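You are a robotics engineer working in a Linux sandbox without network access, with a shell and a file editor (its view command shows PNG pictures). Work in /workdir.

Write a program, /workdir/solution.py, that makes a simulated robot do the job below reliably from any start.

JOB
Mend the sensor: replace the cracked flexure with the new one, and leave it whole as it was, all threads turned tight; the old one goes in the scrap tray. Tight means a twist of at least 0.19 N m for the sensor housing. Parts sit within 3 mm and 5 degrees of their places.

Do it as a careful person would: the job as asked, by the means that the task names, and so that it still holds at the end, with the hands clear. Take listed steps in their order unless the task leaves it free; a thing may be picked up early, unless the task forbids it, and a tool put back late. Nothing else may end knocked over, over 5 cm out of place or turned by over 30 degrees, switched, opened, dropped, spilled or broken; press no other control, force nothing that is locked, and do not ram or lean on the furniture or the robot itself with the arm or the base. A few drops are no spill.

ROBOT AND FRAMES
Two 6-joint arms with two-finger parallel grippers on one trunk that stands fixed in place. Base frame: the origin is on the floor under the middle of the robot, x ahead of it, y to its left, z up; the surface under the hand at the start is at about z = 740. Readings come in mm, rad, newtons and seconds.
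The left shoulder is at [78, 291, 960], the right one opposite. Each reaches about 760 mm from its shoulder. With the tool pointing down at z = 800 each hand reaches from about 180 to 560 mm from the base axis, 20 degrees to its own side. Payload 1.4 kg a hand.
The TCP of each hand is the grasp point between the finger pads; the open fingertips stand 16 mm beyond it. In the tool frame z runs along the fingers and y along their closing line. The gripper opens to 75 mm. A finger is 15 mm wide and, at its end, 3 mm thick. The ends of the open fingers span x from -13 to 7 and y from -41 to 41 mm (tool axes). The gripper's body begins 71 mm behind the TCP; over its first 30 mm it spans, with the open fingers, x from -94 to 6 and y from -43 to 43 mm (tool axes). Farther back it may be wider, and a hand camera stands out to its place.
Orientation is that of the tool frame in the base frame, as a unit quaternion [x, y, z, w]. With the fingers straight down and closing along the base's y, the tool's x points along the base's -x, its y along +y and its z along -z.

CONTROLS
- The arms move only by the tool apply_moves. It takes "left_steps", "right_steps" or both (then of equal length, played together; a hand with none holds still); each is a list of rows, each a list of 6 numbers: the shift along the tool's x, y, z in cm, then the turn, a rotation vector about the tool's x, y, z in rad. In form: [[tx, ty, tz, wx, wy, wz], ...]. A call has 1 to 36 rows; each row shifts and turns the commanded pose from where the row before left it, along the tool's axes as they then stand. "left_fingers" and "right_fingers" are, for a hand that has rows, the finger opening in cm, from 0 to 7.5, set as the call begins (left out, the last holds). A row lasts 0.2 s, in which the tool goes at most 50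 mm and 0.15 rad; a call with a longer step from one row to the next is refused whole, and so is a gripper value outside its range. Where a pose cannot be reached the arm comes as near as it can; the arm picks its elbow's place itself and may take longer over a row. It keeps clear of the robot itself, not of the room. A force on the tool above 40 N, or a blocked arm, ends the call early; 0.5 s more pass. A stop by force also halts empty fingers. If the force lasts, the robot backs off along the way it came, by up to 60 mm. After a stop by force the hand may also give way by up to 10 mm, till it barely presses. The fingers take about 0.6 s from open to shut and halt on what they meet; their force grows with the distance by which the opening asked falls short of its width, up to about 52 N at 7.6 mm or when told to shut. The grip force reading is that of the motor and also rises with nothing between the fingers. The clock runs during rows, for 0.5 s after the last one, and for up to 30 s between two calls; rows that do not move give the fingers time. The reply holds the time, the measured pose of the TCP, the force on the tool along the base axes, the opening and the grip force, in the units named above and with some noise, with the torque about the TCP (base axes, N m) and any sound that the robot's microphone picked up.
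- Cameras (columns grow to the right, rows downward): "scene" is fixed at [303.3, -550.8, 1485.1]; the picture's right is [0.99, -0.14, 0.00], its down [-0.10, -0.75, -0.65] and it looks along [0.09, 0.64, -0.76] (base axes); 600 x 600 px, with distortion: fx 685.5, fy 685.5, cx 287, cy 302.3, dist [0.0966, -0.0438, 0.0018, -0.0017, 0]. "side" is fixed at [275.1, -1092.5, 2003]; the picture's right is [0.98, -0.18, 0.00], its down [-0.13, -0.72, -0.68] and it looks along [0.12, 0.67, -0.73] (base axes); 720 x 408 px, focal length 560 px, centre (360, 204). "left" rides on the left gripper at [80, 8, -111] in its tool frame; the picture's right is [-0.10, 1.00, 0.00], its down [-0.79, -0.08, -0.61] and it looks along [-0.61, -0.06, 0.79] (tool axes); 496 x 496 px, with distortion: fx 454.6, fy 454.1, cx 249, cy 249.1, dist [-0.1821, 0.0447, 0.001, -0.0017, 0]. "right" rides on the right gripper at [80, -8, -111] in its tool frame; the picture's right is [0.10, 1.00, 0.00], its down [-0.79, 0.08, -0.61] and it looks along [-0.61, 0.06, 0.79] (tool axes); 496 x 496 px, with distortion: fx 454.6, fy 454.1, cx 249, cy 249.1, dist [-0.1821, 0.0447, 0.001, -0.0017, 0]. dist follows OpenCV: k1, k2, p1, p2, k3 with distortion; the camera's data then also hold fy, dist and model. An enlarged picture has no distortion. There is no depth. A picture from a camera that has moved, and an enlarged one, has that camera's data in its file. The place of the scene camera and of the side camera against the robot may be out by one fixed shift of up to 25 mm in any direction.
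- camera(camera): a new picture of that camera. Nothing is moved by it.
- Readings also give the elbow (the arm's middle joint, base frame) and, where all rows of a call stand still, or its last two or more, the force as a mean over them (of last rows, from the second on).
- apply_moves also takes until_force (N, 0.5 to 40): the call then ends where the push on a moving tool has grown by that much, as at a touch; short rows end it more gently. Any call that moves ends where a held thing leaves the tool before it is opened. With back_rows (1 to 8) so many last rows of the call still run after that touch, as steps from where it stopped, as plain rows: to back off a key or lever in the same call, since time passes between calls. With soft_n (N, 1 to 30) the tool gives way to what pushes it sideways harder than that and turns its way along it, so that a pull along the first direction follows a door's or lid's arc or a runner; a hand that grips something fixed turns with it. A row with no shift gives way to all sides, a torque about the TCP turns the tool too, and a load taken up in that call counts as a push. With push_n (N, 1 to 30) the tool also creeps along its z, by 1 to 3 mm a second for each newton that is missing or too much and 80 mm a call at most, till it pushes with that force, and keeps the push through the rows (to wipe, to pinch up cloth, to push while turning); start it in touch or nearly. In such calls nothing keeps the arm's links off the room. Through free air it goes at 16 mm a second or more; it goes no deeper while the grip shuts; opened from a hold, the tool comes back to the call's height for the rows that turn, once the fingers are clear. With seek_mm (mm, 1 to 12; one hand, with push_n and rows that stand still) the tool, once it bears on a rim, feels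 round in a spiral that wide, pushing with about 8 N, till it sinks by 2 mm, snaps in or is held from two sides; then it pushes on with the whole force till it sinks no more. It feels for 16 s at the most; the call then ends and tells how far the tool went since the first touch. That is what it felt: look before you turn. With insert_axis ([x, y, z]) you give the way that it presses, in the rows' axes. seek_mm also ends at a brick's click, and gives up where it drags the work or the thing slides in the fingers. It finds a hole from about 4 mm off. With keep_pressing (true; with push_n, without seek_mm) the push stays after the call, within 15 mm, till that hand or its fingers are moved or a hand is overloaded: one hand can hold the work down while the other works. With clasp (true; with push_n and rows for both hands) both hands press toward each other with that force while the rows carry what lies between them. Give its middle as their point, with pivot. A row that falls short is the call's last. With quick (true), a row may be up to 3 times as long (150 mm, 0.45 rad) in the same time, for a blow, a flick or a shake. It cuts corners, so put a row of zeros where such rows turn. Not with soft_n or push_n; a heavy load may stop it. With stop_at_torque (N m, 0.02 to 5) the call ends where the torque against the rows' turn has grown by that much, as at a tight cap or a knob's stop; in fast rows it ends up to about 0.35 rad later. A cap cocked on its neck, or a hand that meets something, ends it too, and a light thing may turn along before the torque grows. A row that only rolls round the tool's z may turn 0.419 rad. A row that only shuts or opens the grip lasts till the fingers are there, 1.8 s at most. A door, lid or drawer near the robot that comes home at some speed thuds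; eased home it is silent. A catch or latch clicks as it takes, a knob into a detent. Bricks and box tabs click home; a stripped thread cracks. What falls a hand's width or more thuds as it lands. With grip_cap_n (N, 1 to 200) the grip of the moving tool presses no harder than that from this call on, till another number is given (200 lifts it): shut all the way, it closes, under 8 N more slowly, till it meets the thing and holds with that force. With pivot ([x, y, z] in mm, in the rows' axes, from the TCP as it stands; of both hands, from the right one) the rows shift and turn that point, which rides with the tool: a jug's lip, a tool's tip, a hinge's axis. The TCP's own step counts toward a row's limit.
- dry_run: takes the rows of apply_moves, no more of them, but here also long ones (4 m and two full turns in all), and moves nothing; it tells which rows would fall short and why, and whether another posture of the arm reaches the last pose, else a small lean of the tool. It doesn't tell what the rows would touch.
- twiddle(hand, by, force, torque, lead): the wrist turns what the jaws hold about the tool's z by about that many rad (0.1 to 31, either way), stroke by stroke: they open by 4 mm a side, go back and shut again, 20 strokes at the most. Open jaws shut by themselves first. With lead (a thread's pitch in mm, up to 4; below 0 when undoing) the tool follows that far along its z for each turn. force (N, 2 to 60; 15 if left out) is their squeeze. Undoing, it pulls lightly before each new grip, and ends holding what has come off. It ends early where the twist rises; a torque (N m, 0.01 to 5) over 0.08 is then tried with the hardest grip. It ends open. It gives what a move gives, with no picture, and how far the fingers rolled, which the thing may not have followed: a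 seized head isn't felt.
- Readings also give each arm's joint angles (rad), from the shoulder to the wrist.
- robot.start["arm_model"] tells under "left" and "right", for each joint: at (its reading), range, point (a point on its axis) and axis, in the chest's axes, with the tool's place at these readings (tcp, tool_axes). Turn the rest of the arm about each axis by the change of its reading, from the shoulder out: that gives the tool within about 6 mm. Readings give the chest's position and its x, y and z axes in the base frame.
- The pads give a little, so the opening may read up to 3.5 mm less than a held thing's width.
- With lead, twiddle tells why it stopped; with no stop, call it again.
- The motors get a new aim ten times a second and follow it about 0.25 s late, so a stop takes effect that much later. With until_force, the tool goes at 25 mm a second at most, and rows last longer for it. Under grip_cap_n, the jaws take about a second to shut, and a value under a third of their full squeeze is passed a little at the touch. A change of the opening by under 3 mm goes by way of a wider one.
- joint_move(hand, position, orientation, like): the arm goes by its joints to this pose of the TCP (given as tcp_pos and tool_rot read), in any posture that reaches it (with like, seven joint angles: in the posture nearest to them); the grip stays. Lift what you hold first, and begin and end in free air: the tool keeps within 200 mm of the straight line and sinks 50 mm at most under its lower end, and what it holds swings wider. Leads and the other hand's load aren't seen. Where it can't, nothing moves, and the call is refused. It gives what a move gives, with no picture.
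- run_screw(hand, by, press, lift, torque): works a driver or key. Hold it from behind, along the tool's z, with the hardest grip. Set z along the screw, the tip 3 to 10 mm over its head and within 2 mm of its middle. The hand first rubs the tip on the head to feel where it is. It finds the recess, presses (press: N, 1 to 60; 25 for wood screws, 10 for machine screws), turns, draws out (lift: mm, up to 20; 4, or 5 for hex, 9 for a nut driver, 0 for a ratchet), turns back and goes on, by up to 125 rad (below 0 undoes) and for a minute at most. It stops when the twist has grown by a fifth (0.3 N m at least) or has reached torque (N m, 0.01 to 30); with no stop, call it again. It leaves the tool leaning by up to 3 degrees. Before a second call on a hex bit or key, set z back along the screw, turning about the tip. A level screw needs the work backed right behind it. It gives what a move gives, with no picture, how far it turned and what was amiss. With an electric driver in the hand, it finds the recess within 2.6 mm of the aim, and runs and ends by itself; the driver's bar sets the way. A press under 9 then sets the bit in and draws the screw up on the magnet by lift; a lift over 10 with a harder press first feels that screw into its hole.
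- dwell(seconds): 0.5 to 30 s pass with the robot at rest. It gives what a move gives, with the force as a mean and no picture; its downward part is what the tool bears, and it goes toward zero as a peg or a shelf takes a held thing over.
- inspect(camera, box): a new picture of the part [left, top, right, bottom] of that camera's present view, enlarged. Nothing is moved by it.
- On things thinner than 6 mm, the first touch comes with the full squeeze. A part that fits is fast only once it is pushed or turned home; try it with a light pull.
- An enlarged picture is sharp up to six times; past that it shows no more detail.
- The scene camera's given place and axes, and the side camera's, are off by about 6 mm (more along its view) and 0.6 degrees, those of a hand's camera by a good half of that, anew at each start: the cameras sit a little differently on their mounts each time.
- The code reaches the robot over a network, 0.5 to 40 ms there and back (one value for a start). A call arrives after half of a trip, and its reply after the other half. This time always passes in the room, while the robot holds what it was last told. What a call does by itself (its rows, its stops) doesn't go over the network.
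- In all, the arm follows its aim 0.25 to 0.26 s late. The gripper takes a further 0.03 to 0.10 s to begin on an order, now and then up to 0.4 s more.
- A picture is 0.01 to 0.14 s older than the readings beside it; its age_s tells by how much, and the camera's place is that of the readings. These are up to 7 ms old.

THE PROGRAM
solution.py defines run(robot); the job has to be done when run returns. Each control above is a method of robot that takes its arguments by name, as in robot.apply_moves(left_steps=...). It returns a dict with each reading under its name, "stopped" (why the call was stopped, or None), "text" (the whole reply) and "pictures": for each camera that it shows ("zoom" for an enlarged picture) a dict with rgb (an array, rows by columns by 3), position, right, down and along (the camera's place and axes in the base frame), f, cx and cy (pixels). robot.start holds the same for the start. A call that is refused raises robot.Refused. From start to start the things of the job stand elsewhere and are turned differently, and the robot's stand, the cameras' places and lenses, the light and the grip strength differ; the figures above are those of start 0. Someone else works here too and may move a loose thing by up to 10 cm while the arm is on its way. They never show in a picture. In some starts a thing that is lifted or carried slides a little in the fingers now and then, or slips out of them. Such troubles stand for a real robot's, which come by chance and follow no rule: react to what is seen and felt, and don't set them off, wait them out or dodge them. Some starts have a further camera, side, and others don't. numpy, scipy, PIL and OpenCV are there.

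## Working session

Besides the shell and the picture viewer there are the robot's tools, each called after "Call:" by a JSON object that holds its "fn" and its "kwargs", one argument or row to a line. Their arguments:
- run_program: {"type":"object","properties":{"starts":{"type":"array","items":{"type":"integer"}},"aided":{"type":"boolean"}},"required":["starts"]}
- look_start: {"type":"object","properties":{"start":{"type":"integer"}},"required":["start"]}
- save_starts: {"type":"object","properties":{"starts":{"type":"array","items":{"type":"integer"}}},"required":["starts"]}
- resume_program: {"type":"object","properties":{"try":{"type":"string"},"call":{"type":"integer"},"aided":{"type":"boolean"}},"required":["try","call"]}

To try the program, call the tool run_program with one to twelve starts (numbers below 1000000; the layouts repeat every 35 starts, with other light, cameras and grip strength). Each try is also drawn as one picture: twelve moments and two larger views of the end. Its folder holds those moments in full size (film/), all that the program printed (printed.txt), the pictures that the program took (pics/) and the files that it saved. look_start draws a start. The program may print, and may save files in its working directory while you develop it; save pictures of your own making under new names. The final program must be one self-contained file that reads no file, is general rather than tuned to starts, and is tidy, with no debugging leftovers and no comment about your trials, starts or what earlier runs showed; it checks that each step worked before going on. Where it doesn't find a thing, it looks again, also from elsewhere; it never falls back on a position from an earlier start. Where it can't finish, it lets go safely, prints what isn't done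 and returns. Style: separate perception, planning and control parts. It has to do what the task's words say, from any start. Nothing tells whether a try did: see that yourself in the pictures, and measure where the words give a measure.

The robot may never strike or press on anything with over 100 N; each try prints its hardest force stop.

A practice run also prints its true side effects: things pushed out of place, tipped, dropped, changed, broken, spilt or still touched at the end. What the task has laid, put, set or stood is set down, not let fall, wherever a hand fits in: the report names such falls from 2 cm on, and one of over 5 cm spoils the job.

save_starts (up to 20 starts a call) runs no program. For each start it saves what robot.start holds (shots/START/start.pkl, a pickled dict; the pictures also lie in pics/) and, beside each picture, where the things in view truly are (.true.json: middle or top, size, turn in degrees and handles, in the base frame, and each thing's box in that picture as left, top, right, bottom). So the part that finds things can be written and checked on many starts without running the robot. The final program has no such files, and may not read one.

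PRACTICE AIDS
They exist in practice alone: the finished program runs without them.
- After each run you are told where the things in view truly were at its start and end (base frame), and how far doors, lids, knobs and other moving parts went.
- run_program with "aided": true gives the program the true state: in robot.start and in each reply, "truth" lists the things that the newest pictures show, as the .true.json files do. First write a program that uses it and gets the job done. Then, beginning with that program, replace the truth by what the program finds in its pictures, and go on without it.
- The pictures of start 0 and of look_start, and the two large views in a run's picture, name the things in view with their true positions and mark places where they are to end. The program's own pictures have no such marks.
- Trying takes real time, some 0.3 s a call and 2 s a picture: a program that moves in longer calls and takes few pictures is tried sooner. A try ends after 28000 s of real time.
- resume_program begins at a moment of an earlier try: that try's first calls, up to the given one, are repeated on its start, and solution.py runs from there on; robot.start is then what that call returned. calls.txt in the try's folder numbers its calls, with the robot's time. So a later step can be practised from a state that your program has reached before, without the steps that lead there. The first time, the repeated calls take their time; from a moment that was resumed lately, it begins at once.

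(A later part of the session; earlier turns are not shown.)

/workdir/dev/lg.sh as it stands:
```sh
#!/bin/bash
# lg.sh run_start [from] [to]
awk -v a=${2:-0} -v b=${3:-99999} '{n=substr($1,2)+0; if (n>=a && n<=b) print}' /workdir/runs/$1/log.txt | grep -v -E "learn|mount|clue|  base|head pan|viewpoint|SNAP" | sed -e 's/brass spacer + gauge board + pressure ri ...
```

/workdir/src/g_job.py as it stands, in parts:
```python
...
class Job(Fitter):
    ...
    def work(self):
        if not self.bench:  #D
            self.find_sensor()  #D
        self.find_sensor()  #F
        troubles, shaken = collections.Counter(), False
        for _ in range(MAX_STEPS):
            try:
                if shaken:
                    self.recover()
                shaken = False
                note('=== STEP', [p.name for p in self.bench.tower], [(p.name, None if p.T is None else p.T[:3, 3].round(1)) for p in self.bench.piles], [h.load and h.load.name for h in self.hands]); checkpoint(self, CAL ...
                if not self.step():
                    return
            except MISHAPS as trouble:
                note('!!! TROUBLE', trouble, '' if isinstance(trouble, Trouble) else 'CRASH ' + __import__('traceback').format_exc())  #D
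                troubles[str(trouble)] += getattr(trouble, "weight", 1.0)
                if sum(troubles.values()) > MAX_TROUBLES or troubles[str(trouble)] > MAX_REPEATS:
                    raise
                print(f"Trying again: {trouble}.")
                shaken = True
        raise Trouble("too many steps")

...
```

View /tmp/m.png

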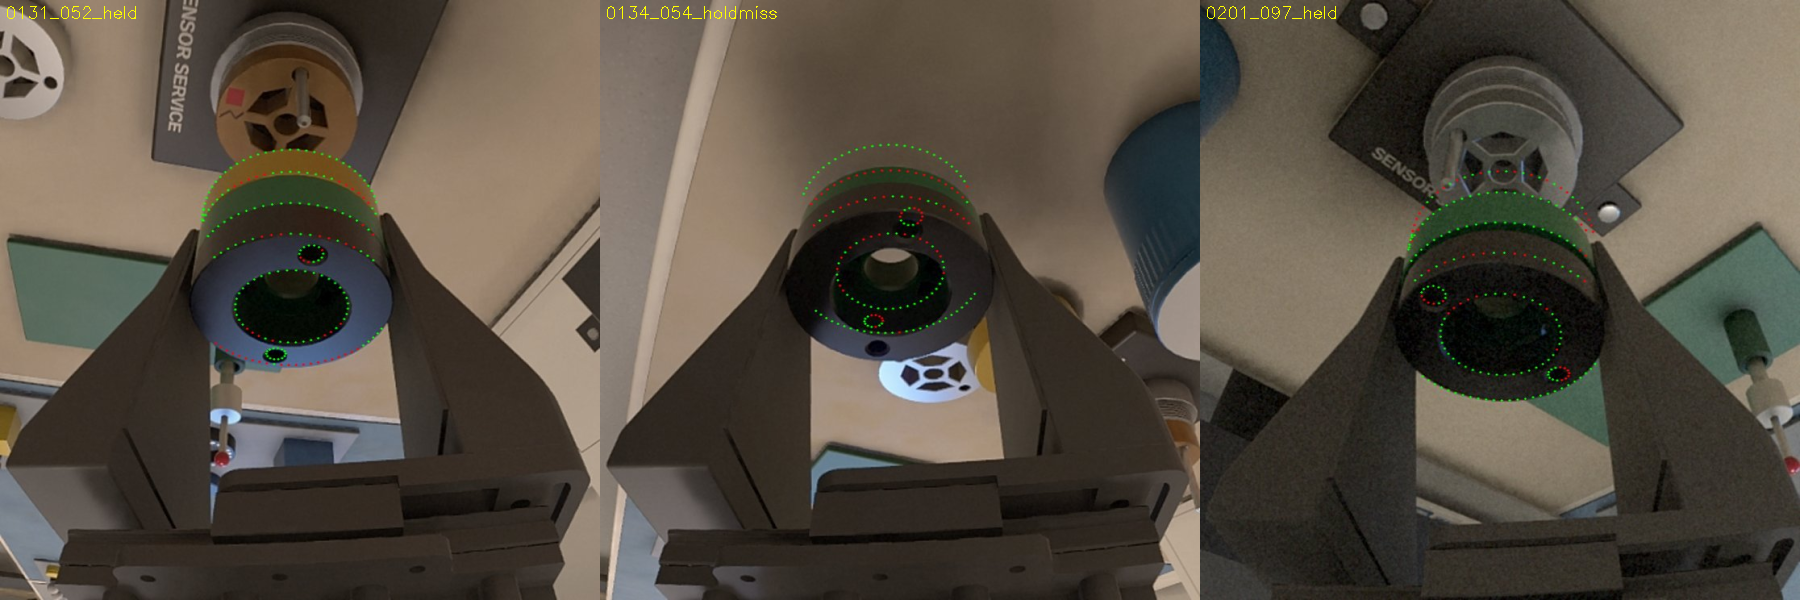

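Call:
{"fn": "run_program", "kwargs": {
  "starts": [149,150,151,152,153,154,155,156,157,158,159,160]
}}

```text
start 149: the program ran to its end; ended at 593 s after 336 calls; force stops 0; side effects: none; picture: runs/045_start149/film.png
truly, at the start (base frame, mm): new flexure middle [462.0, 20.0, 746.0], turned 109.0 degrees; stylus middle [375.0, 90.0, 821.0], turned -90.0 degrees; sensor housing middle [375.0, 90.0, 793.0], turned -90.0 degrees; scrap tray top [376.0, 309.0, 744.0], turned -83.0 degrees; long lens middle [465.0, -310.0, 774.0], turned -90.0 degrees; lens cap middle [385.0, -312.0, 752.0], turned -90.0 degrees; ring light middle [380.0, -232.0, 752.0], turned -90.0 degrees; spacer middle [310.0, -315.0, 761.0], turned -90.0 degrees; grey projector board middle [340.0, -270.0, 748.0], turned -90.0 degrees; camera middle [465.0, -232.0, 766.0], turned -90.0 degrees; diffuser ring middle [292.0, -232.0, 751.0], turned -90.0 degrees; knurled nut middle [255.0, -315.0, 754.0], turned -90.0 degrees; marker ball middle [200.0, -290.0, 761.0], turned -90.0 degrees; pattern projector middle [210.0, -225.0, 771.0], turned -90.0 degrees; face plate middle [470.0, -520.0, 760.0], turned -90.0 degrees; camera head base middle [325.0, -520.0, 772.0], turned -90.0 degrees
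truly, at the end (base frame, mm): new flexure middle [375.0, 90.0, 778.0], turned 90.0 degrees; stylus middle [375.0, 89.0, 821.0], turned -150.0 degrees; sensor housing middle [375.0, 90.0, 793.0], turned -32.0 degrees; cracked flexure middle [380.0, 309.0, 750.0], turned -93.0 degrees; scrap tray top [376.0, 309.0, 744.0], turned -83.0 degrees; spacer middle [310.0, -315.0, 761.0], turned -90.0 degrees; knurled nut middle [255.0, -315.0, 754.0], turned -90.0 degrees; marker ball middle [200.0, -290.0, 761.0], turned -90.0 degrees; diffuser ring middle [292.0, -232.0, 751.0], turned -90.0 degrees; grey projector board middle [340.0, -270.0, 748.0], turned -90.0 degrees; scrap tray middle [376.0, 309.0, 752.0], turned -83.0 degrees; ring light middle [380.0, -232.0, 752.0], turned -90.0 degrees; pattern projector middle [210.0, -225.0, 771.0], turned -90.0 degrees; camera middle [465.0, -232.0, 766.0], turned -90.0 degrees; green spares board middle [335.0, -75.0, 758.0], turned -90.0 degrees
The housing resists with 0.50 N m.
The sensor is mended and the cracked flexure lies in the scrap tray.

start 150: the program ran to its end; ended at 765 s after 440 calls; force stops 0; side effects: none; picture: runs/045_start150/film.png
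truly, at the start (base frame, mm): new flexure middle [468.0, -64.0, 746.0], turned -106.0 degrees; stylus middle [375.0, 40.0, 821.0], turned -90.0 degrees; sensor housing middle [375.0, 40.0, 793.0], turned -90.0 degrees; scrap tray top [393.0, 193.0, 744.0], turned -112.0 degrees; green spares board middle [335.0, -125.0, 758.0], turned -90.0 degrees; scrap tray middle [393.0, 193.0, 752.0], turned -112.0 degrees; pattern projector middle [210.0, -275.0, 771.0], turned -90.0 degrees; diffuser ring middle [292.0, -282.0, 751.0], turned -90.0 degrees; ring light middle [380.0, -282.0, 752.0], turned -90.0 degrees; marker ball middle [200.0, -340.0, 761.0], turned -90.0 degrees; grey projector board middle [340.0, -320.0, 748.0], turned -90.0 degrees; camera middle [465.0, -282.0, 766.0], turned -90.0 degrees; spacer middle [310.0, -365.0, 761.0], turned -90.0 degrees; force sensor leaflet middle [647.0, 138.0, 873.0], turned -95.0 degrees; knurled nut middle [255.0, -365.0, 754.0], turned -90.0 degrees; lens cap middle [385.0, -362.0, 752.0], turned -90.0 degrees
truly, at the end (base frame, mm): new flexure middle [375.0, 40.0, 778.0], turned -90.0 degrees; stylus middle [375.0, 39.0, 822.0], turned -90.0 degrees; sensor housing middle [375.0, 40.0, 793.0], turned -63.0 degrees; cracked flexure middle [395.0, 191.0, 750.0], turned -82.0 degrees; scrap tray top [393.0, 193.0, 744.0], turned -112.0 degrees; spacer middle [310.0, -365.0, 761.0], turned -90.0 degrees; diffuser ring middle [292.0, -282.0, 751.0], turned -90.0 degrees; ring light middle [380.0, -282.0, 752.0], turned -90.0 degrees; long lens middle [465.0, -360.0, 774.0], turned -90.0 degrees; lens cap middle [385.0, -362.0, 752.0], turned -90.0 degrees; pattern projector middle [210.0, -275.0, 771.0],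 turned -90.0 degrees; grey projector board middle [340.0, -320.0, 748.0], turned -90.0 degrees; knurled nut middle [255.0, -365.0, 754.0], turned -90.0 degrees; marker ball middle [200.0, -340.0, 761.0], turned -90.0 degrees; camera middle [465.0, -282.0, 766.0], turned -90.0 degrees; scrap tray middle [393.0, 193.0, 752.0], turned -112.0 degrees
Trying again: the brass spacer + gauge board + pressure ring lies otherwise than was thought.
Trying again: the brass spacer has slid out of the fingers.
Trying again: there is no room for the gauge board + pressure ring.
Trying again: there is no room for the gauge board + pressure ring.
Trying again: there is no room for the gauge board + pressure ring.
The housing resists with 0.45 N m.
The sensor is mended and the cracked flexure lies in the scrap tray.

start 151: the program ran to its end; ended at 537 s after 295 calls; force stops 0; side effects: none; picture: runs/045_start151/film.png
truly, at the start (base frame, mm): new flexure middle [372.0, -96.0, 752.0], turned -172.0 degrees; stylus middle [425.0, 90.0, 821.0], turned -90.0 degrees; sensor housing middle [425.0, 90.0, 793.0], turned -90.0 degrees; scrap tray top [546.0, 221.0, 744.0], turned -83.0 degrees; green spares board middle [379.0, -69.0, 758.0], turned -110.0 degrees; pattern projector middle [260.0, -225.0, 771.0], turned -90.0 degrees; diffuser ring middle [342.0, -232.0, 751.0], turned -90.0 degrees; marker ball middle [250.0, -290.0, 761.0], turned -90.0 degrees; ring light middle [430.0, -232.0, 752.0], turned -90.0 degrees; knurled nut middle [305.0, -315.0, 754.0], turned -90.0 degrees; grey projector board middle [390.0, -270.0, 748.0], turned -90.0 degrees; spacer middle [360.0, -315.0, 761.0], turned -90.0 degrees; scrap tray middle [546.0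, 221.0, 752.0], turned -83.0 degrees; camera middle [515.0, -232.0, 766.0], turned -90.0 degrees; lens cap middle [435.0, -312.0, 752.0], turned -90.0 degrees; long lens middle [515.0, -310.0, 774.0], turned -90.0 degrees
truly, at the end (base frame, mm): new flexure middle [425.0, 91.0, 778.0], turned 90.0 degrees; stylus middle [425.0, 89.0, 822.0], turned -61.0 degrees; sensor housing middle [425.0, 90.0, 793.0], turned -71.0 degrees; cracked flexure middle [545.0, 221.0, 750.0], turned -94.0 degrees; scrap tray top [546.0, 221.0, 744.0], turned -83.0 degrees; spacer middle [360.0, -315.0, 761.0], turned -90.0 degrees; knurled nut middle [305.0, -315.0, 754.0], turned -90.0 degrees; marker ball middle [250.0, -290.0, 761.0], turned -90.0 degrees; pattern projector middle [260.0, -225.0, 771.0], turned -90.0 degrees; diffuser ring middle [342.0, -232.0, 751.0], turned -90.0 degrees; lens cap middle [435.0, -312.0, 752.0], turned -90.0 degrees; grey projector board middle [390.0, -270.0, 748.0], turned -90.0 degrees; ring light middle [430.0, -232.0, 752.0], turned -90.0 degrees; long lens middle [515.0, -310.0, 774.0], turned -90.0 degrees; camera middle [515.0, -232.0, 766.0], turned -90.0 degrees; camera head base middle [375.0, -520.0, 772.0], turned -90.0 degrees
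The housing resists with 0.69 N m.
The sensor is mended and the cracked flexure lies in the scrap tray.

start 152: the program ran to its end; ended at 623 s after 345 calls; force stops 0; side effects: none; picture: runs/045_start152/film.png
truly, at the start (base frame, mm): new flexure middle [385.0, -99.0, 746.0], turned 54.0 degrees; stylus middle [475.0, -10.0, 821.0], turned -90.0 degrees; sensor housing middle [475.0, -10.0, 793.0], turned -90.0 degrees; scrap tray top [481.0, 206.0, 744.0], turned -100.0 degrees; green spares board middle [435.0, -175.0, 758.0], turned -90.0 degrees; pattern projector middle [310.0, -325.0, 771.0], turned -90.0 degrees; scrap tray middle [481.0, 206.0, 752.0], turned -100.0 degrees; diffuser ring middle [392.0, -332.0, 751.0], turned -90.0 degrees; marker ball middle [300.0, -390.0, 761.0], turned -90.0 degrees; ring light middle [480.0, -332.0, 752.0], turned -90.0 degrees; knurled nut middle [355.0, -415.0, 754.0], turned -90.0 degrees; grey projector board middle [440.0, -370.0, 748.0], turned -90.0 degrees; spacer middle [410.0, -415.0, 761.0], turned -90.0 degrees; camera middle [565.0, -332.0, 766.0], turned -90.0 degrees; lens cap middle [485.0, -412.0, 752.0], turned -90.0 degrees
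truly, at the end (base frame, mm): new flexure middle [475.0, -10.0, 778.0], turned 90.0 degrees; stylus middle [475.0, -10.0, 821.0], turned -80.0 degrees; sensor housing middle [475.0, -10.0, 793.0], turned 1.0 degrees; cracked flexure middle [482.0, 205.0, 750.0], turned -70.0 degrees; scrap tray top [481.0, 206.0, 744.0], turned -100.0 degrees; pattern projector middle [310.0, -325.0, 771.0], turned -90.0 degrees; marker ball middle [300.0, -390.0, 761.0], turned -90.0 degrees; diffuser ring middle [392.0, -332.0, 751.0], turned -90.0 degrees; knurled nut middle [355.0, -415.0, 754.0], turned -90.0 degrees; spacer middle [410.0, -415.0, 761.0], turned -90.0 degrees; grey projector board middle [440.0, -370.0, 748.0], turned -90.0 degrees; ring light middle [480.0, -332.0, 752.0], turned -90.0 degrees; scrap tray middle [481.0, 206.0, 752.0], turned -100.0 degrees; lens cap middle [485.0, -412.0, 752.0], turned -90.0 degrees; green spares board middle [435.0, -175.0, 758.0], turned -90.0 degrees; long lens middle [565.0, -410.0, 774.0], turned -90.0 degrees
The housing resists with 0.58 N m.
The sensor is mended and the cracked flexure lies in the scrap tray.

start 153: the program ran to its end; ended at 555 s after 304 calls; force stops 0; side effects: none; picture: runs/045_start153/film.png
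truly, at the start (base frame, mm): new flexure middle [258.0, 212.0, 746.0], turned -89.0 degrees; stylus middle [425.0, 140.0, 821.0], turned -90.0 degrees; sensor housing middle [425.0, 140.0, 793.0], turned -90.0 degrees; scrap tray top [448.0, 307.0, 744.0], turned -107.0 degrees; spacer middle [360.0, -265.0, 761.0], turned -90.0 degrees; lens cap middle [435.0, -262.0, 752.0], turned -90.0 degrees; grey projector board middle [390.0, -220.0, 748.0], turned -90.0 degrees; knurled nut middle [305.0, -265.0, 754.0], turned -90.0 degrees; long lens middle [515.0, -260.0, 774.0], turned -90.0 degrees; ring light middle [430.0, -182.0, 752.0], turned -90.0 degrees; diffuser ring middle [342.0, -182.0, 751.0], turned -90.0 degrees; marker ball middle [250.0, -240.0, 761.0], turned -90.0 degrees; camera middle [515.0, -182.0, 766.0], turned -90.0 degrees; camera head base middle [375.0, -470.0, 772.0], turned -90.0 degrees; pattern projector middle [260.0, -175.0, 771.0], turned -90.0 degrees; face plate middle [520.0, -470.0, 760.0], turned -90.0 degrees
truly, at the end (base frame, mm): new flexure middle [425.0, 140.0, 778.0], turned -89.0 degrees; stylus middle [426.0, 140.0, 822.0], turned -70.0 degrees; sensor housing middle [425.0, 140.0, 793.0], turned 71.0 degrees; cracked flexure middle [446.0, 306.0, 750.0], turned -84.0 degrees; scrap tray top [448.0, 307.0, 744.0], turned -107.0 degrees; spacer middle [360.0, -265.0, 761.0], turned -90.0 degrees; knurled nut middle [305.0, -265.0, 754.0], turned -90.0 degrees; marker ball middle [250.0, -240.0, 761.0], turned -90.0 degrees; pattern projector middle [260.0, -175.0, 771.0], turned -90.0 degrees; lens cap middle [435.0, -262.0, 752.0], turned -90.0 degrees; scrap tray middle [448.0, 307.0, 752.0], turned -107.0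 degrees; diffuser ring middle [342.0, -182.0, 751.0], turned -90.0 degrees; grey projector board middle [390.0, -220.0, 748.0], turned -90.0 degrees; long lens middle [515.0, -260.0, 774.0], turned -90.0 degrees; ring light middle [430.0, -182.0, 752.0], turned -90.0 degrees; camera head base middle [375.0, -470.0, 772.0], turned -90.0 degrees
Trying again: the left hand was stopped: stopped in row 14 (left hand): the held thing left the tool; the commanded pose is now the measured one.
The housing resists with 0.46 N m.
The sensor is mended and the cracked flexure lies in the scrap tray.

start 154: the program ran to its end; ended at 1021 s after 574 calls; force stops 0; side effects: none; picture: runs/045_start154/film.png
truly, at the start (base frame, mm): new flexure middle [309.0, 96.0, 746.0], turned 116.0 degrees; stylus middle [425.0, 90.0, 821.0], turned -90.0 degrees; sensor housing middle [425.0, 90.0, 793.0], turned -90.0 degrees; scrap tray top [436.0, 244.0, 744.0], turned -101.0 degrees; spacer middle [360.0, -315.0, 761.0], turned -90.0 degrees; lens cap middle [435.0, -312.0, 752.0], turned -90.0 degrees; grey projector board middle [390.0, -270.0, 748.0], turned -90.0 degrees; ring light middle [430.0, -232.0, 752.0], turned -90.0 degrees; long lens middle [515.0, -310.0, 774.0], turned -90.0 degrees; knurled nut middle [305.0, -315.0, 754.0], turned -90.0 degrees; diffuser ring middle [342.0, -232.0, 751.0], turned -90.0 degrees; camera middle [515.0, -232.0, 766.0], turned -90.0 degrees; marker ball middle [250.0, -290.0, 761.0], turned -90.0 degrees; pattern projector middle [260.0, -225.0, 771.0], turned -90.0 degrees; camera head base middle [375.0, -520.0, 772.0], turned -90.0 degrees; green spares board middle [385.0, -75.0, 758.0], turned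 -90.0 degrees
truly, at the end (base frame, mm): new flexure middle [425.0, 90.0, 778.0], turned 90.0 degrees; stylus middle [426.0, 90.0, 821.0], turned -91.0 degrees; sensor housing middle [425.0, 90.0, 793.0], turned 0.0 degrees; cracked flexure middle [481.0, 458.0, 750.0], turned -90.0 degrees; scrap tray top [478.0, 465.0, 744.0], turned -100.0 degrees; spacer middle [360.0, -315.0, 761.0], turned -90.0 degrees; knurled nut middle [305.0, -315.0, 754.0], turned -90.0 degrees; marker ball middle [250.0, -290.0, 761.0], turned -90.0 degrees; pattern projector middle [260.0, -225.0, 771.0], turned -90.0 degrees; diffuser ring middle [342.0, -232.0, 751.0], turned -90.0 degrees; lens cap middle [435.0, -312.0, 752.0], turned -90.0 degrees; grey projector board middle [390.0, -270.0, 748.0], turned -90.0 degrees; ring light middle [430.0, -232.0, 752.0], turned -90.0 degrees; long lens middle [515.0, -310.0, 774.0], turned -90.0 degrees; scrap tray middle [478.0, 465.0, 752.0], turned -100.0 degrees; camera head base middle [375.0, -520.0, 772.0], turned -90.0 degrees
Trying again: the left hand was stopped: stopped in row 13 (left hand): the held thing left the tool; the commanded pose is now the measured one.
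Trying again: the gauge board lies otherwise than was thought.
Trying again: the left hand was stopped: stopped in row 5 (left hand): the held thing left the tool; the commanded pose is now the measured one.
Trying again: the brass spacer is not where it was.
Trying again: the left hand was stopped: stopped in row 3 (left hand): the held thing left the tool; the commanded pose is now the measured one.
While setting down the brass spacer: the left hand was stopped: stopped in row 7 (left hand): the held thing left the tool; the commanded pose is now the measured one.
The housing resists with 0.71 N m.
Trying again: the cracked flexure is no longer seen in the tray.
The sensor is mended and the cracked flexure lies in the scrap tray.

start 155: the program ran to its end; ended at 814 s after 463 calls; force stops 0; side effects: none; picture: runs/045_start155/film.png
truly, at the start (base frame, mm): new flexure middle [222.0, -146.0, 752.0], turned 166.0 degrees; stylus middle [375.0, -10.0, 821.0], turned -90.0 degrees; sensor housing middle [375.0, -10.0, 793.0], turned -90.0 degrees; scrap tray top [392.0, 191.0, 744.0], turned -116.0 degrees; green spares board middle [252.0, -181.0, 758.0], turned -76.0 degrees; scrap tray middle [392.0, 191.0, 752.0], turned -116.0 degrees; pattern projector middle [210.0, -325.0, 771.0], turned -90.0 degrees; diffuser ring middle [292.0, -332.0, 751.0], turned -90.0 degrees; ring light middle [380.0, -332.0, 752.0], turned -90.0 degrees; marker ball middle [200.0, -390.0, 761.0], turned -90.0 degrees; grey projector board middle [340.0, -370.0, 748.0], turned -90.0 degrees; camera middle [465.0, -332.0, 766.0], turned -90.0 degrees; spacer middle [310.0, -415.0, 761.0], turned -90.0 degrees; knurled nut middle [255.0, -415.0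, 754.0], turned -90.0 degrees; lens cap middle [385.0, -412.0, 752.0], turned -90.0 degrees; force sensor leaflet middle [661.0, 99.0, 873.0], turned -99.0 degrees
truly, at the end (base frame, mm): new flexure middle [375.0, -11.0, 778.0], turned 90.0 degrees; brass spacer middle [375.0, -11.0, 789.0], turned -90.0 degrees; gauge board middle [375.0, -11.0, 800.0], turned -90.0 degrees; pressure ring middle [375.0, -11.0, 811.0], turned -90.0 degrees; stylus middle [375.0, -9.0, 822.0], turned -91.0 degrees; sensor housing middle [375.0, -10.0, 793.0], turned -6.0 degrees; cracked flexure middle [394.0, 192.0, 750.0], turned -25.0 degrees; scrap tray top [392.0, 191.0, 744.0], turned -116.0 degrees; ring light middle [380.0, -332.0, 752.0], turned -90.0 degrees; diffuser ring middle [292.0, -332.0, 751.0], turned -90.0 degrees; pattern projector middle [210.0, -325.0, 771.0], turned -90.0 degrees; spacer middle [310.0, -415.0, 761.0], turned -90.0 degrees; camera middle [465.0, -332.0, 766.0], turned -90.0 degrees; grey projector board middle [340.0, -370.0, 748.0], turned -90.0 degrees; long lens middle [465.0, -410.0, 774.0], turned -90.0 degrees; lens cap middle [385.0, -412.0, 752.0], turned -90.0 degrees
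Trying again: the right hand was stopped: stopped in row 12 (right hand): the held thing left the tool; the commanded pose is now the measured one.
Trying again: the brass spacer lies otherwise than was thought.
Trying again: the brass spacer lies otherwise than was thought.
Trying again: the brass spacer is not where it was.
The housing resists with 0.54 N m.
The sensor is mended and the cracked flexure lies in the scrap tray.

start 156: the program ran to its end; ended at 576 s after 313 calls; force stops 0; side effects: none; picture: runs/045_start156/film.png
truly, at the start (base frame, mm): new flexure middle [254.0, -233.0, 752.0], turned -147.0 degrees; stylus middle [425.0, -10.0, 821.0], turned -90.0 degrees; sensor housing middle [425.0, -10.0, 793.0], turned -90.0 degrees; scrap tray top [484.0, 169.0, 744.0], turned -92.0 degrees; green spares board middle [303.0, -181.0, 758.0], turned -83.0 degrees; pattern projector middle [260.0, -325.0, 771.0], turned -90.0 degrees; scrap tray middle [484.0, 169.0, 752.0], turned -92.0 degrees; diffuser ring middle [342.0, -332.0, 751.0], turned -90.0 degrees; marker ball middle [250.0, -390.0, 761.0], turned -90.0 degrees; ring light middle [430.0, -332.0, 752.0], turned -90.0 degrees; grey projector board middle [390.0, -370.0, 748.0], turned -90.0 degrees; knurled nut middle [305.0, -415.0, 754.0], turned -90.0 degrees; spacer middle [360.0, -415.0, 761.0], turned -90.0 degrees; camera middle [515.0, -332.0, 766.0], turned -90.0 degrees
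truly, at the end (base frame, mm): new flexure middle [425.0, -10.0, 778.0], turned 90.0 degrees; stylus middle [426.0, -10.0, 821.0], turned -90.0 degrees; sensor housing middle [425.0, -10.0, 793.0], turned 28.0 degrees; cracked flexure middle [486.0, 168.0, 750.0], turned -133.0 degrees; scrap tray top [484.0, 169.0, 744.0], turned -92.0 degrees; pattern projector middle [260.0, -325.0, 771.0], turned -90.0 degrees; diffuser ring middle [342.0, -332.0, 751.0], turned -90.0 degrees; marker ball middle [250.0, -390.0, 761.0], turned -90.0 degrees; spacer middle [360.0, -415.0, 761.0], turned -90.0 degrees; knurled nut middle [305.0, -415.0, 754.0], turned -90.0 degrees; ring light middle [430.0, -332.0, 752.0], turned -90.0 degrees; grey projector board middle [390.0, -370.0, 748.0], turned -90.0 degrees; green spares board middle [303.0, -181.0, 758.0], turned -83.0 degrees; lens cap middle [435.0, -412.0, 752.0], turned -90.0 degrees; camera middle [515.0, -332.0, 766.0], turned -90.0 degrees; long lens middle [515.0, -410.0, 774.0], turned -90.0 degrees
The housing resists with 0.69 N m.
The sensor is mended and the cracked flexure lies in the scrap tray.

start 157: the program ran to its end; ended at 591 s after 325 calls; force stops 0; side effects: none; picture: runs/045_start157/film.png
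truly, at the start (base frame, mm): new flexure middle [433.0, -156.0, 751.0], turned -18.0 degrees; stylus middle [475.0, -10.0, 821.0], turned -90.0 degrees; sensor housing middle [475.0, -10.0, 793.0], turned -90.0 degrees; scrap tray top [516.0, 206.0, 744.0], turned -95.0 degrees; green spares board middle [406.0, -209.0, 758.0], turned -90.0 degrees; pattern projector middle [310.0, -325.0, 771.0], turned -90.0 degrees; scrap tray middle [516.0, 206.0, 752.0], turned -95.0 degrees; diffuser ring middle [392.0, -332.0, 751.0], turned -90.0 degrees; marker ball middle [300.0, -390.0, 761.0], turned -90.0 degrees; ring light middle [480.0, -332.0, 752.0], turned -90.0 degrees; knurled nut middle [355.0, -415.0, 754.0], turned -90.0 degrees; grey projector board middle [440.0, -370.0, 748.0], turned -90.0 degrees; spacer middle [410.0, -415.0, 761.0], turned -90.0 degrees
truly, at the end (base frame, mm): new flexure middle [475.0, -10.0, 778.0], turned -90.0 degrees; stylus middle [476.0, -10.0, 821.0], turned -70.0 degrees; sensor housing middle [475.0, -10.0, 793.0], turned 16.0 degrees; cracked flexure middle [519.0, 206.0, 750.0], turned -125.0 degrees; scrap tray top [516.0, 206.0, 744.0], turned -95.0 degrees; pattern projector middle [310.0, -325.0, 771.0], turned -90.0 degrees; marker ball middle [300.0, -390.0, 761.0], turned -90.0 degrees; diffuser ring middle [392.0, -332.0, 751.0], turned -90.0 degrees; knurled nut middle [355.0, -415.0, 754.0], turned -90.0 degrees; spacer middle [410.0, -415.0, 761.0], turned -90.0 degrees; green spares board middle [406.0, -209.0, 758.0], turned -90.0 degrees; grey projector board middle [440.0, -370.0, 748.0], turned -90.0 degrees; ring light middle [480.0, -332.0, 752.0], turned -90.0 degrees; lens cap middle [485.0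, -412.0, 752.0], turned -90.0 degrees; camera middle [565.0, -332.0, 766.0], turned -90.0 degrees; long lens middle [565.0, -410.0, 774.0], turned -90.0 degrees
The housing resists with 0.52 N m.
The sensor is mended and the cracked flexure lies in the scrap tray.

start 158: the program ran to its end; ended at 655 s after 370 calls; force stops 0; side effects: none; picture: runs/045_start158/film.png
truly, at the start (base frame, mm): new flexure middle [243.0, -64.0, 746.0], turned -78.0 degrees; stylus middle [375.0, -10.0, 821.0], turned -90.0 degrees; sensor housing middle [375.0, -10.0, 793.0], turned -90.0 degrees; scrap tray top [416.0, 175.0, 744.0], turned -99.0 degrees; green spares board middle [335.0, -175.0, 758.0], turned -90.0 degrees; scrap tray middle [416.0, 175.0, 752.0], turned -99.0 degrees; pattern projector middle [210.0, -325.0, 771.0], turned -90.0 degrees; diffuser ring middle [292.0, -332.0, 751.0], turned -90.0 degrees; ring light middle [380.0, -332.0, 752.0], turned -90.0 degrees; marker ball middle [200.0, -390.0, 761.0], turned -90.0 degrees; force sensor leaflet middle [638.0, 70.0, 873.0], turned -92.0 degrees; grey projector board middle [340.0, -370.0, 748.0], turned -90.0 degrees; camera middle [465.0, -332.0, 766.0], turned -90.0 degrees; knurled nut middle [255.0, -415.0, 754.0], turned -90.0 degrees; spacer middle [310.0, -415.0, 761.0], turned -90.0 degrees; lens cap middle [385.0, -412.0, 752.0], turned -90.0 degrees
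truly, at the end (base frame, mm): new flexure middle [375.0, -9.0, 778.0], turned -91.0 degrees; stylus middle [375.0, -10.0, 822.0], turned -93.0 degrees; sensor housing middle [375.0, -10.0, 793.0], turned -66.0 degrees; cracked flexure middle [417.0, 176.0, 750.0], turned -99.0 degrees; scrap tray top [416.0, 175.0, 744.0], turned -99.0 degrees; diffuser ring middle [292.0, -332.0, 751.0], turned -90.0 degrees; ring light middle [380.0, -332.0, 752.0], turned -90.0 degrees; pattern projector middle [210.0, -325.0, 771.0], turned -90.0 degrees; spacer middle [310.0, -415.0, 761.0], turned -90.0 degrees; grey projector board middle [340.0, -370.0, 748.0], turned -90.0 degrees; camera middle [465.0, -332.0, 766.0], turned -90.0 degrees; long lens middle [465.0, -410.0, 774.0], turned -90.0 degrees; lens cap middle [385.0, -412.0, 752.0], turned -90.0 degrees; knurled nut middle [255.0, -415.0, 754.0], turned -90.0 degrees; marker ball middle [200.0, -390.0, 761.0], turned -90.0 degrees; green spares board middle [333.0, -175.0, 758.0], turned -90.0 degrees
Trying again: the right hand was stopped: stopped in row 8 (right hand): the held thing left the tool; the commanded pose is now the measured one.
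The housing resists with 0.47 N m.
The sensor is mended and the cracked flexure lies in the scrap tray.

start 159: the program ran to its end; ended at 549 s after 283 calls; force stops 0; side effects: none; picture: runs/045_start159/film.png
truly, at the start (base frame, mm): new flexure middle [202.0, -129.0, 746.0], turned -53.0 degrees; stylus middle [375.0, 90.0, 821.0], turned -90.0 degrees; sensor housing middle [375.0, 90.0, 793.0], turned -90.0 degrees; scrap tray top [449.0, 272.0, 744.0], turned -127.0 degrees; long lens middle [465.0, -310.0, 774.0], turned -90.0 degrees; lens cap middle [385.0, -312.0, 752.0], turned -90.0 degrees; ring light middle [380.0, -232.0, 752.0], turned -90.0 degrees; spacer middle [310.0, -315.0, 761.0], turned -90.0 degrees; camera middle [465.0, -232.0, 766.0], turned -90.0 degrees; grey projector board middle [340.0, -270.0, 748.0], turned -90.0 degrees; diffuser ring middle [292.0, -232.0, 751.0], turned -90.0 degrees; knurled nut middle [255.0, -315.0, 754.0], turned -90.0 degrees; marker ball middle [200.0, -290.0, 761.0], turned -90.0 degrees; pattern projector middle [210.0, -225.0, 771.0], turned -90.0 degrees; face plate middle [470.0, -520.0, 760.0], turned -90.0 degrees; camera head base middle [325.0, -520.0, 772.0], turned -90.0 degrees
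truly, at the end (base frame, mm): new flexure middle [375.0, 90.0, 778.0], turned -90.0 degrees; stylus middle [375.0, 90.0, 821.0], turned -20.0 degrees; sensor housing middle [375.0, 90.0, 793.0], turned -35.0 degrees; cracked flexure middle [450.0, 272.0, 750.0], turned -47.0 degrees; scrap tray top [449.0, 272.0, 744.0], turned -127.0 degrees; spacer middle [310.0, -315.0, 761.0], turned -90.0 degrees; lens cap middle [385.0, -312.0, 752.0], turned -90.0 degrees; long lens middle [465.0, -310.0, 774.0], turned -90.0 degrees; knurled nut middle [255.0, -315.0, 754.0], turned -90.0 degrees; diffuser ring middle [292.0, -232.0, 751.0], turned -90.0 degrees; grey projector board middle [340.0, -270.0, 748.0], turned -90.0 degrees; ring light middle [380.0, -232.0, 752.0], turned -90.0 degrees; marker ball middle [200.0, -290.0, 761.0], turned -90.0 degrees; pattern projector middle [210.0, -225.0, 771.0], turned -90.0 degrees; camera middle [465.0, -232.0, 766.0], turned -90.0 degrees; scrap tray middle [449.0, 272.0, 752.0], turned -127.0 degrees
The housing resists with 0.66 N m.
The sensor is mended and the cracked flexure lies in the scrap tray.

start 160: the program ran to its end; ended at 570 s after 299 calls; force stops 0; side effects: none; picture: runs/045_start160/film.png
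truly, at the start (base frame, mm): new flexure middle [495.0, 40.0, 746.0], turned 67.0 degrees; stylus middle [375.0, 40.0, 821.0], turned -90.0 degrees; sensor housing middle [375.0, 40.0, 793.0], turned -90.0 degrees; scrap tray top [473.0, 181.0, 744.0], turned -85.0 degrees; green spares board middle [335.0, -125.0, 758.0], turned -90.0 degrees; pattern projector middle [210.0, -275.0, 771.0], turned -90.0 degrees; scrap tray middle [473.0, 181.0, 752.0], turned -85.0 degrees; diffuser ring middle [292.0, -282.0, 751.0], turned -90.0 degrees; ring light middle [380.0, -282.0, 752.0], turned -90.0 degrees; marker ball middle [200.0, -340.0, 761.0], turned -90.0 degrees; grey projector board middle [340.0, -320.0, 748.0], turned -90.0 degrees; camera middle [465.0, -282.0, 766.0], turned -90.0 degrees; long lens middle [465.0, -360.0, 774.0], turned -90.0 degrees; force sensor leaflet middle [684.0, 79.0, 873.0], turned -84.0 degrees
truly, at the end (base frame, mm): new flexure middle [375.0, 41.0, 778.0], turned 90.0 degrees; brass spacer middle [375.0, 40.0, 789.0], turned -90.0 degrees; gauge board middle [375.0, 40.0, 800.0], turned -90.0 degrees; pressure ring middle [375.0, 40.0, 811.0], turned -90.0 degrees; stylus middle [376.0, 40.0, 821.0], turned -140.0 degrees; sensor housing middle [375.0, 40.0, 793.0], turned 83.0 degrees; cracked flexure middle [473.0, 182.0, 750.0], turned -55.0 degrees; scrap tray top [473.0, 181.0, 744.0], turned -85.0 degrees; ring light middle [380.0, -282.0, 752.0], turned -90.0 degrees; diffuser ring middle [292.0, -282.0, 751.0], turned -90.0 degrees; grey projector board middle [340.0, -320.0, 748.0], turned -90.0 degrees; camera middle [465.0, -282.0, 766.0], turned -90.0 degrees; pattern projector middle [210.0, -275.0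, 771.0], turned -90.0 degrees; marker ball middle [200.0, -340.0, 761.0], turned -90.0 degrees; green spares board middle [334.0, -125.0, 758.0], turned -90.0 degrees; scrap tray middle [473.0, 181.0, 752.0], turned -85.0 degrees
The housing resists with 0.71 N m.
The sensor is mended and the cracked flexure lies in the scrap tray.
```

```bash
cd /workdir; W=170 dev/lg.sh 045_start154 | grep -E "TROUBLE|STEP|site tray|observe OLD|lowered" | sed -e 's/=== STEP//' | awk '{print substr($0,1,150)}' | head -90
```

```text
[0]  ['OLD', 'S', 'G', 'C', 'housing', 'stylus'] [('NEW', None)] [None, None]
[20] site tray 0.89 124 [ -7.37 -26.16 1.46 -0.41 -0.06 -0.84]
[29]  ['OLD', 'S', 'G', 'C', 'housing', 'stylus'] [('NEW', ([329.3, 94.4, 740. ]))] [None, None]
[39]  ['OLD', 'S', 'G', 'C', 'housing'] [('NEW', ([329.3, 94.4, 740. ]))] [None, 'stylus']
[46] lowered -0.47 [ 0.59 0.68 -0.47 0.15 -0.06 0.08]
[49]  ['OLD', 'S', 'G', 'C', 'housing'] [('NEW', ([329.3, 94.4, 740. ])), ('stylus', ([450.5, -80.5, 747. ]))] [None, None]
[107]  ['OLD', 'S', 'G', 'C'] [('NEW', ([329.3, 94.4, 740. ])), ('stylus', ([450.5, -80.5, 747. ]))] ['housing', None]
[112] lowered 0.80 [ 1.04 -0.85 0.8 -0.3 -0.32 0.05]
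[115]  ['OLD', 'S', 'G', 'C'] [('NEW', ([329.3, 94.4, 740. ])), ('stylus', ([450.5, -80.5, 747. ])), ('housing', ([332. , 182.4, 740.5]))] [None, None
[126]  ['OLD'] [('NEW', ([329.3, 94.4, 740. ])), ('stylus', ([450.5, -80.5, 747. ])), ('housing', ([332. , 182.4, 740.5]))] ['STACK', None]
[128] !!! TROUBLE the left hand was stopped: stopped in row 13 (left hand): the held thing left the tool; the commanded pose is now the measured one 
[133]  ['OLD'] [('NEW', ([329.3, 94.4, 740. ])), ('stylus', ([450.5, -80.5, 747. ])), ('housing', ([332. , 182.4, 740.5])), ('C', None), ('G', None), 
[145]  ['OLD'] [('NEW', ([329.3, 94.4, 740. ])), ('stylus', ([450.5, -80.5, 747. ])), ('housing', ([332. , 182.4, 740.5])), ('C', ([413.1, 162.8, 769.
[157]  ['OLD'] [('NEW', ([329.3, 94.4, 740. ])), ('stylus', ([450.5, -80.5, 747. ])), ('housing', ([332. , 182.4, 740.5])), ('G', ([420.9, 169.2, 744.
[162] lowered 2.96 [-0.09 -0.42 2.96 0.26 0. 0.36]
[165]  ['OLD'] [('NEW', ([329.3, 94.4, 740. ])), ('stylus', ([450.5, -80.5, 747. ])), ('housing', ([332. , 182.4, 740.5])), ('G', ([420.9, 169.2, 744.
[171] !!! TROUBLE the G lies otherwise than was thought 
[171]  ['OLD'] [('NEW', ([329.3, 94.4, 740. ])), ('stylus', ([450.5, -80.5, 747. ])), ('housing', ([332. , 182.4, 740.5])), ('G', ([415.7, 168.3, 753.
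[183]  ['OLD'] [('NEW', ([329.3, 94.4, 740. ])), ('stylus', ([450.5, -80.5, 747. ])), ('housing', ([332. , 182.4, 740.5])), ('S', None), ('C', ([265.3
[188] lowered -1.34 [-0.3 0.73 -1.34 0.31 -0.14 0.16]
[191]  ['OLD'] [('NEW', ([329.3, 94.4, 740. ])), ('stylus', ([450.5, -80.5, 747. ])), ('housing', ([332. , 182.4, 740.5])), ('S', None), ('C', ([265.3
[194]  ['OLD'] [('NEW', ([329.3, 94.4, 740. ])), ('stylus', ([450.5, -80.5, 747. ])), ('housing', ([332. , 182.4, 740.5])), ('S', ([414.5, 154.9, 750.
[217] !!! TROUBLE the left hand was stopped: stopped in row 5 (left hand): the held thing left the tool; the commanded pose is now the measured one 
[222]  ['OLD'] [('NEW', ([329.3, 94.4, 740. ])), ('stylus', ([450.5, -80.5, 747. ])), ('housing', ([332. , 182.4, 740.5])), ('C', ([265.3, -9.4, 740.3
[228]  ['OLD'] [('NEW', ([329.3, 94.4, 740. ])), ('stylus', ([450.5, -80.5, 747. ])), ('housing', ([332. , 182.4, 740.5])), ('C', ([265.3, -9.4, 740.3
[253]  ['OLD'] [('NEW', ([329.3, 94.4, 740. ])), ('stylus', ([450.5, -80.5, 747. ])), ('housing', ([332. , 182.4, 740.5])), ('C', ([265.3, -9.4, 740.3
[270] lowered 1.54 [1.49 0.32 1.54 0.15 0.02 0.09]
[273]  ['OLD'] [('NEW', ([329.3, 94.4, 740. ])), ('stylus', ([450.5, -80.5, 747. ])), ('housing', ([332. , 182.4, 740.5])), ('C', ([265.3, -9.4, 740.3
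[284]  [] [('NEW', ([329.3, 94.4, 740. ])), ('stylus', ([450.5, -80.5, 747. ])), ('housing', ([332. , 182.4, 740.5])), ('C', ([265.3, -9.4, 740.3])), 
[287] site tray 0.92 65 [ 2.93 -2.64 -1.31 1.37 1.56 -0.14]
[289] lowered -0.77 [ 0.65 0.8 -0.77 0.13 -0.24 -0.05]
[292] observe OLD 0.79 201 [ 0.29 -1.19 0.53 0.88 -0.87 0.13] 
[292]  [] [('NEW', ([329.3, 94.4, 740. ])), ('stylus', ([450.5, -80.5, 747. ])), ('housing', ([332. , 182.4, 740.5])), ('C', ([265.3, -9.4, 740.3])), 
[302]  [] [('stylus', ([450.5, -80.5, 747. ])), ('housing', ([332. , 182.4, 740.5])), ('C', ([265.3, -9.4, 740.3])), ('G', ([347.3, 19.8, 738.3])), ('
[309] lowered 0.49 [-0.74 0.47 0.49 -0.15 0.28 -0.36]
[312]  ['NEW'] [('stylus', ([450.5, -80.5, 747. ])), ('housing', ([332. , 182.4, 740.5])), ('C', ([265.3, -9.4, 740.3])), ('G', ([347.3, 19.8, 738.3])
[317] !!! TROUBLE the S is not where it was 
[317]  ['NEW'] [('stylus', ([450.5, -80.5, 747. ])), ('housing', ([332. , 182.4, 740.5])), ('C', ([265.3, -9.4, 740.3])), ('G', ([347.3, 19.8, 738.3])
[323]  ['NEW'] [('stylus', ([450.5, -80.5, 747. ])), ('housing', ([332. , 182.4, 740.5])), ('C', ([265.3, -9.4, 740.3])), ('G', ([347.3, 19.8, 738.3])
[335]  ['NEW'] [('stylus', ([450.5, -80.5, 747. ])), ('housing', ([332. , 182.4, 740.5])), ('C', ([265.3, -9.4, 740.3])), ('G', ([347.3, 19.8, 738.3])
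[341] !!! TROUBLE the left hand was stopped: stopped in row 3 (left hand): the held thing left the tool; the commanded pose is now the measured one 
[349]  ['NEW'] [('stylus', ([450.5, -80.5, 747. ])), ('housing', ([332. , 182.4, 740.5])), ('C', ([265.3, -9.4, 740.3])), ('G', ([347.3, 19.8, 738.3])
[355]  ['NEW'] [('stylus', ([450.5, -80.5, 747. ])), ('housing', ([332. , 182.4, 740.5])), ('C', ([265.3, -9.4, 740.3])), ('G', ([347.3, 19.8, 738.3])
[367]  ['NEW'] [('stylus', ([450.5, -80.5, 747. ])), ('housing', ([332. , 182.4, 740.5])), ('C', ([265.3, -9.4, 740.3])), ('G', ([347.3, 19.8, 738.3])
[374] lowered 1.79 [-0.19 -0.64 1.79 -0.01 0.02 -0.07]
[377]  ['NEW', 'S'] [('stylus', ([450.5, -80.5, 747. ])), ('housing', ([332. , 182.4, 740.5])), ('C', ([265.3, -9.4, 740.3])), ('G', ([347.3, 19.8, 73
[390]  ['NEW', 'S'] [('stylus', ([450.5, -80.5, 747. ])), ('housing', ([332. , 182.4, 740.5])), ('C', ([265.3, -9.4, 740.3])), ('OLD', ([461.5, 242.5,
[401] lowered -1.11 [ 0.67 -0.03 -1.11 0.14 -0.09 0.12]
[404]  ['NEW', 'S', 'G'] [('stylus', ([450.5, -80.5, 747. ])), ('housing', ([332. , 182.4, 740.5])), ('C', ([265.3, -9.4, 740.3])), ('OLD', ([461.5, 2
[417]  ['NEW', 'S', 'G'] [('stylus', ([450.5, -80.5, 747. ])), ('housing', ([332. , 182.4, 740.5])), ('OLD', ([461.5, 242.5, 744.5]))] ['C', None]
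[428] lowered -1.13 [-0.85 0.31 -1.13 0.34 -0.44 0.5 ]
[431]  ['NEW', 'S', 'G', 'C'] [('stylus', ([450.5, -80.5, 747. ])), ('housing', ([332. , 182.4, 740.5])), ('OLD', ([461.5, 242.5, 744.5]))] [None, Non
[444]  ['NEW', 'S', 'G', 'C'] [('stylus', ([450.5, -80.5, 747. ])), ('OLD', ([461.5, 242.5, 744.5]))] ['housing', None]
[451] lowered 0.45 [-0.18 1.25 0.45 0.37 0.42 0.09]
[452]  ['NEW', 'S', 'G', 'C', 'housing'] [('stylus', ([450.5, -80.5, 747. ])), ('OLD', ([461.5, 242.5, 744.5]))] [None, None]
[501]  ['NEW', 'S', 'G', 'C', 'housing'] [('stylus', ([450.5, -80.5, 747. ])), ('OLD', ([461.5, 242.5, 744.5]))] [None, None]
[511]  ['NEW', 'S', 'G', 'C', 'housing'] [('OLD', ([461.5, 242.5, 744.5]))] ['stylus', None]
[518] lowered 0.80 [ 0.09 0.09 0.8 -0.18 -0.2 -0.17]
[521]  ['NEW', 'S', 'G', 'C', 'housing', 'stylus'] [('OLD', ([461.5, 242.5, 744.5]))] [None, None]
[524] observe OLD 0.03 8 [ 3. -0.35 1.38 -2.42 0.67 0.67] 
[527] observe OLD 0.04 10 [ 0.32 3.07 0.9 -1.11 -2.29 1.29] 
[530] observe OLD 0.02 5 [ 2.6 0.77 1.25 -0.64 -0.84 3.4 ] 
[530] !!! TROUBLE the OLD is no longer seen in the tray 
[530]  ['NEW', 'S', 'G', 'C', 'housing', 'stylus'] [('OLD', None)] [None, None]
[539] site tray 0.89 123 [ 1.19 7.45 -2.41 -0.3 0.84 0.92]
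[572] observe OLD 0.81 207 [ 0.48 1.5 -1.87 0.71 -0.19 0.98] 
[572]  ['NEW', 'S', 'G', 'C', 'housing', 'stylus'] [('OLD', ([503.5, 460.7, 744. ]))] [None, None]
```

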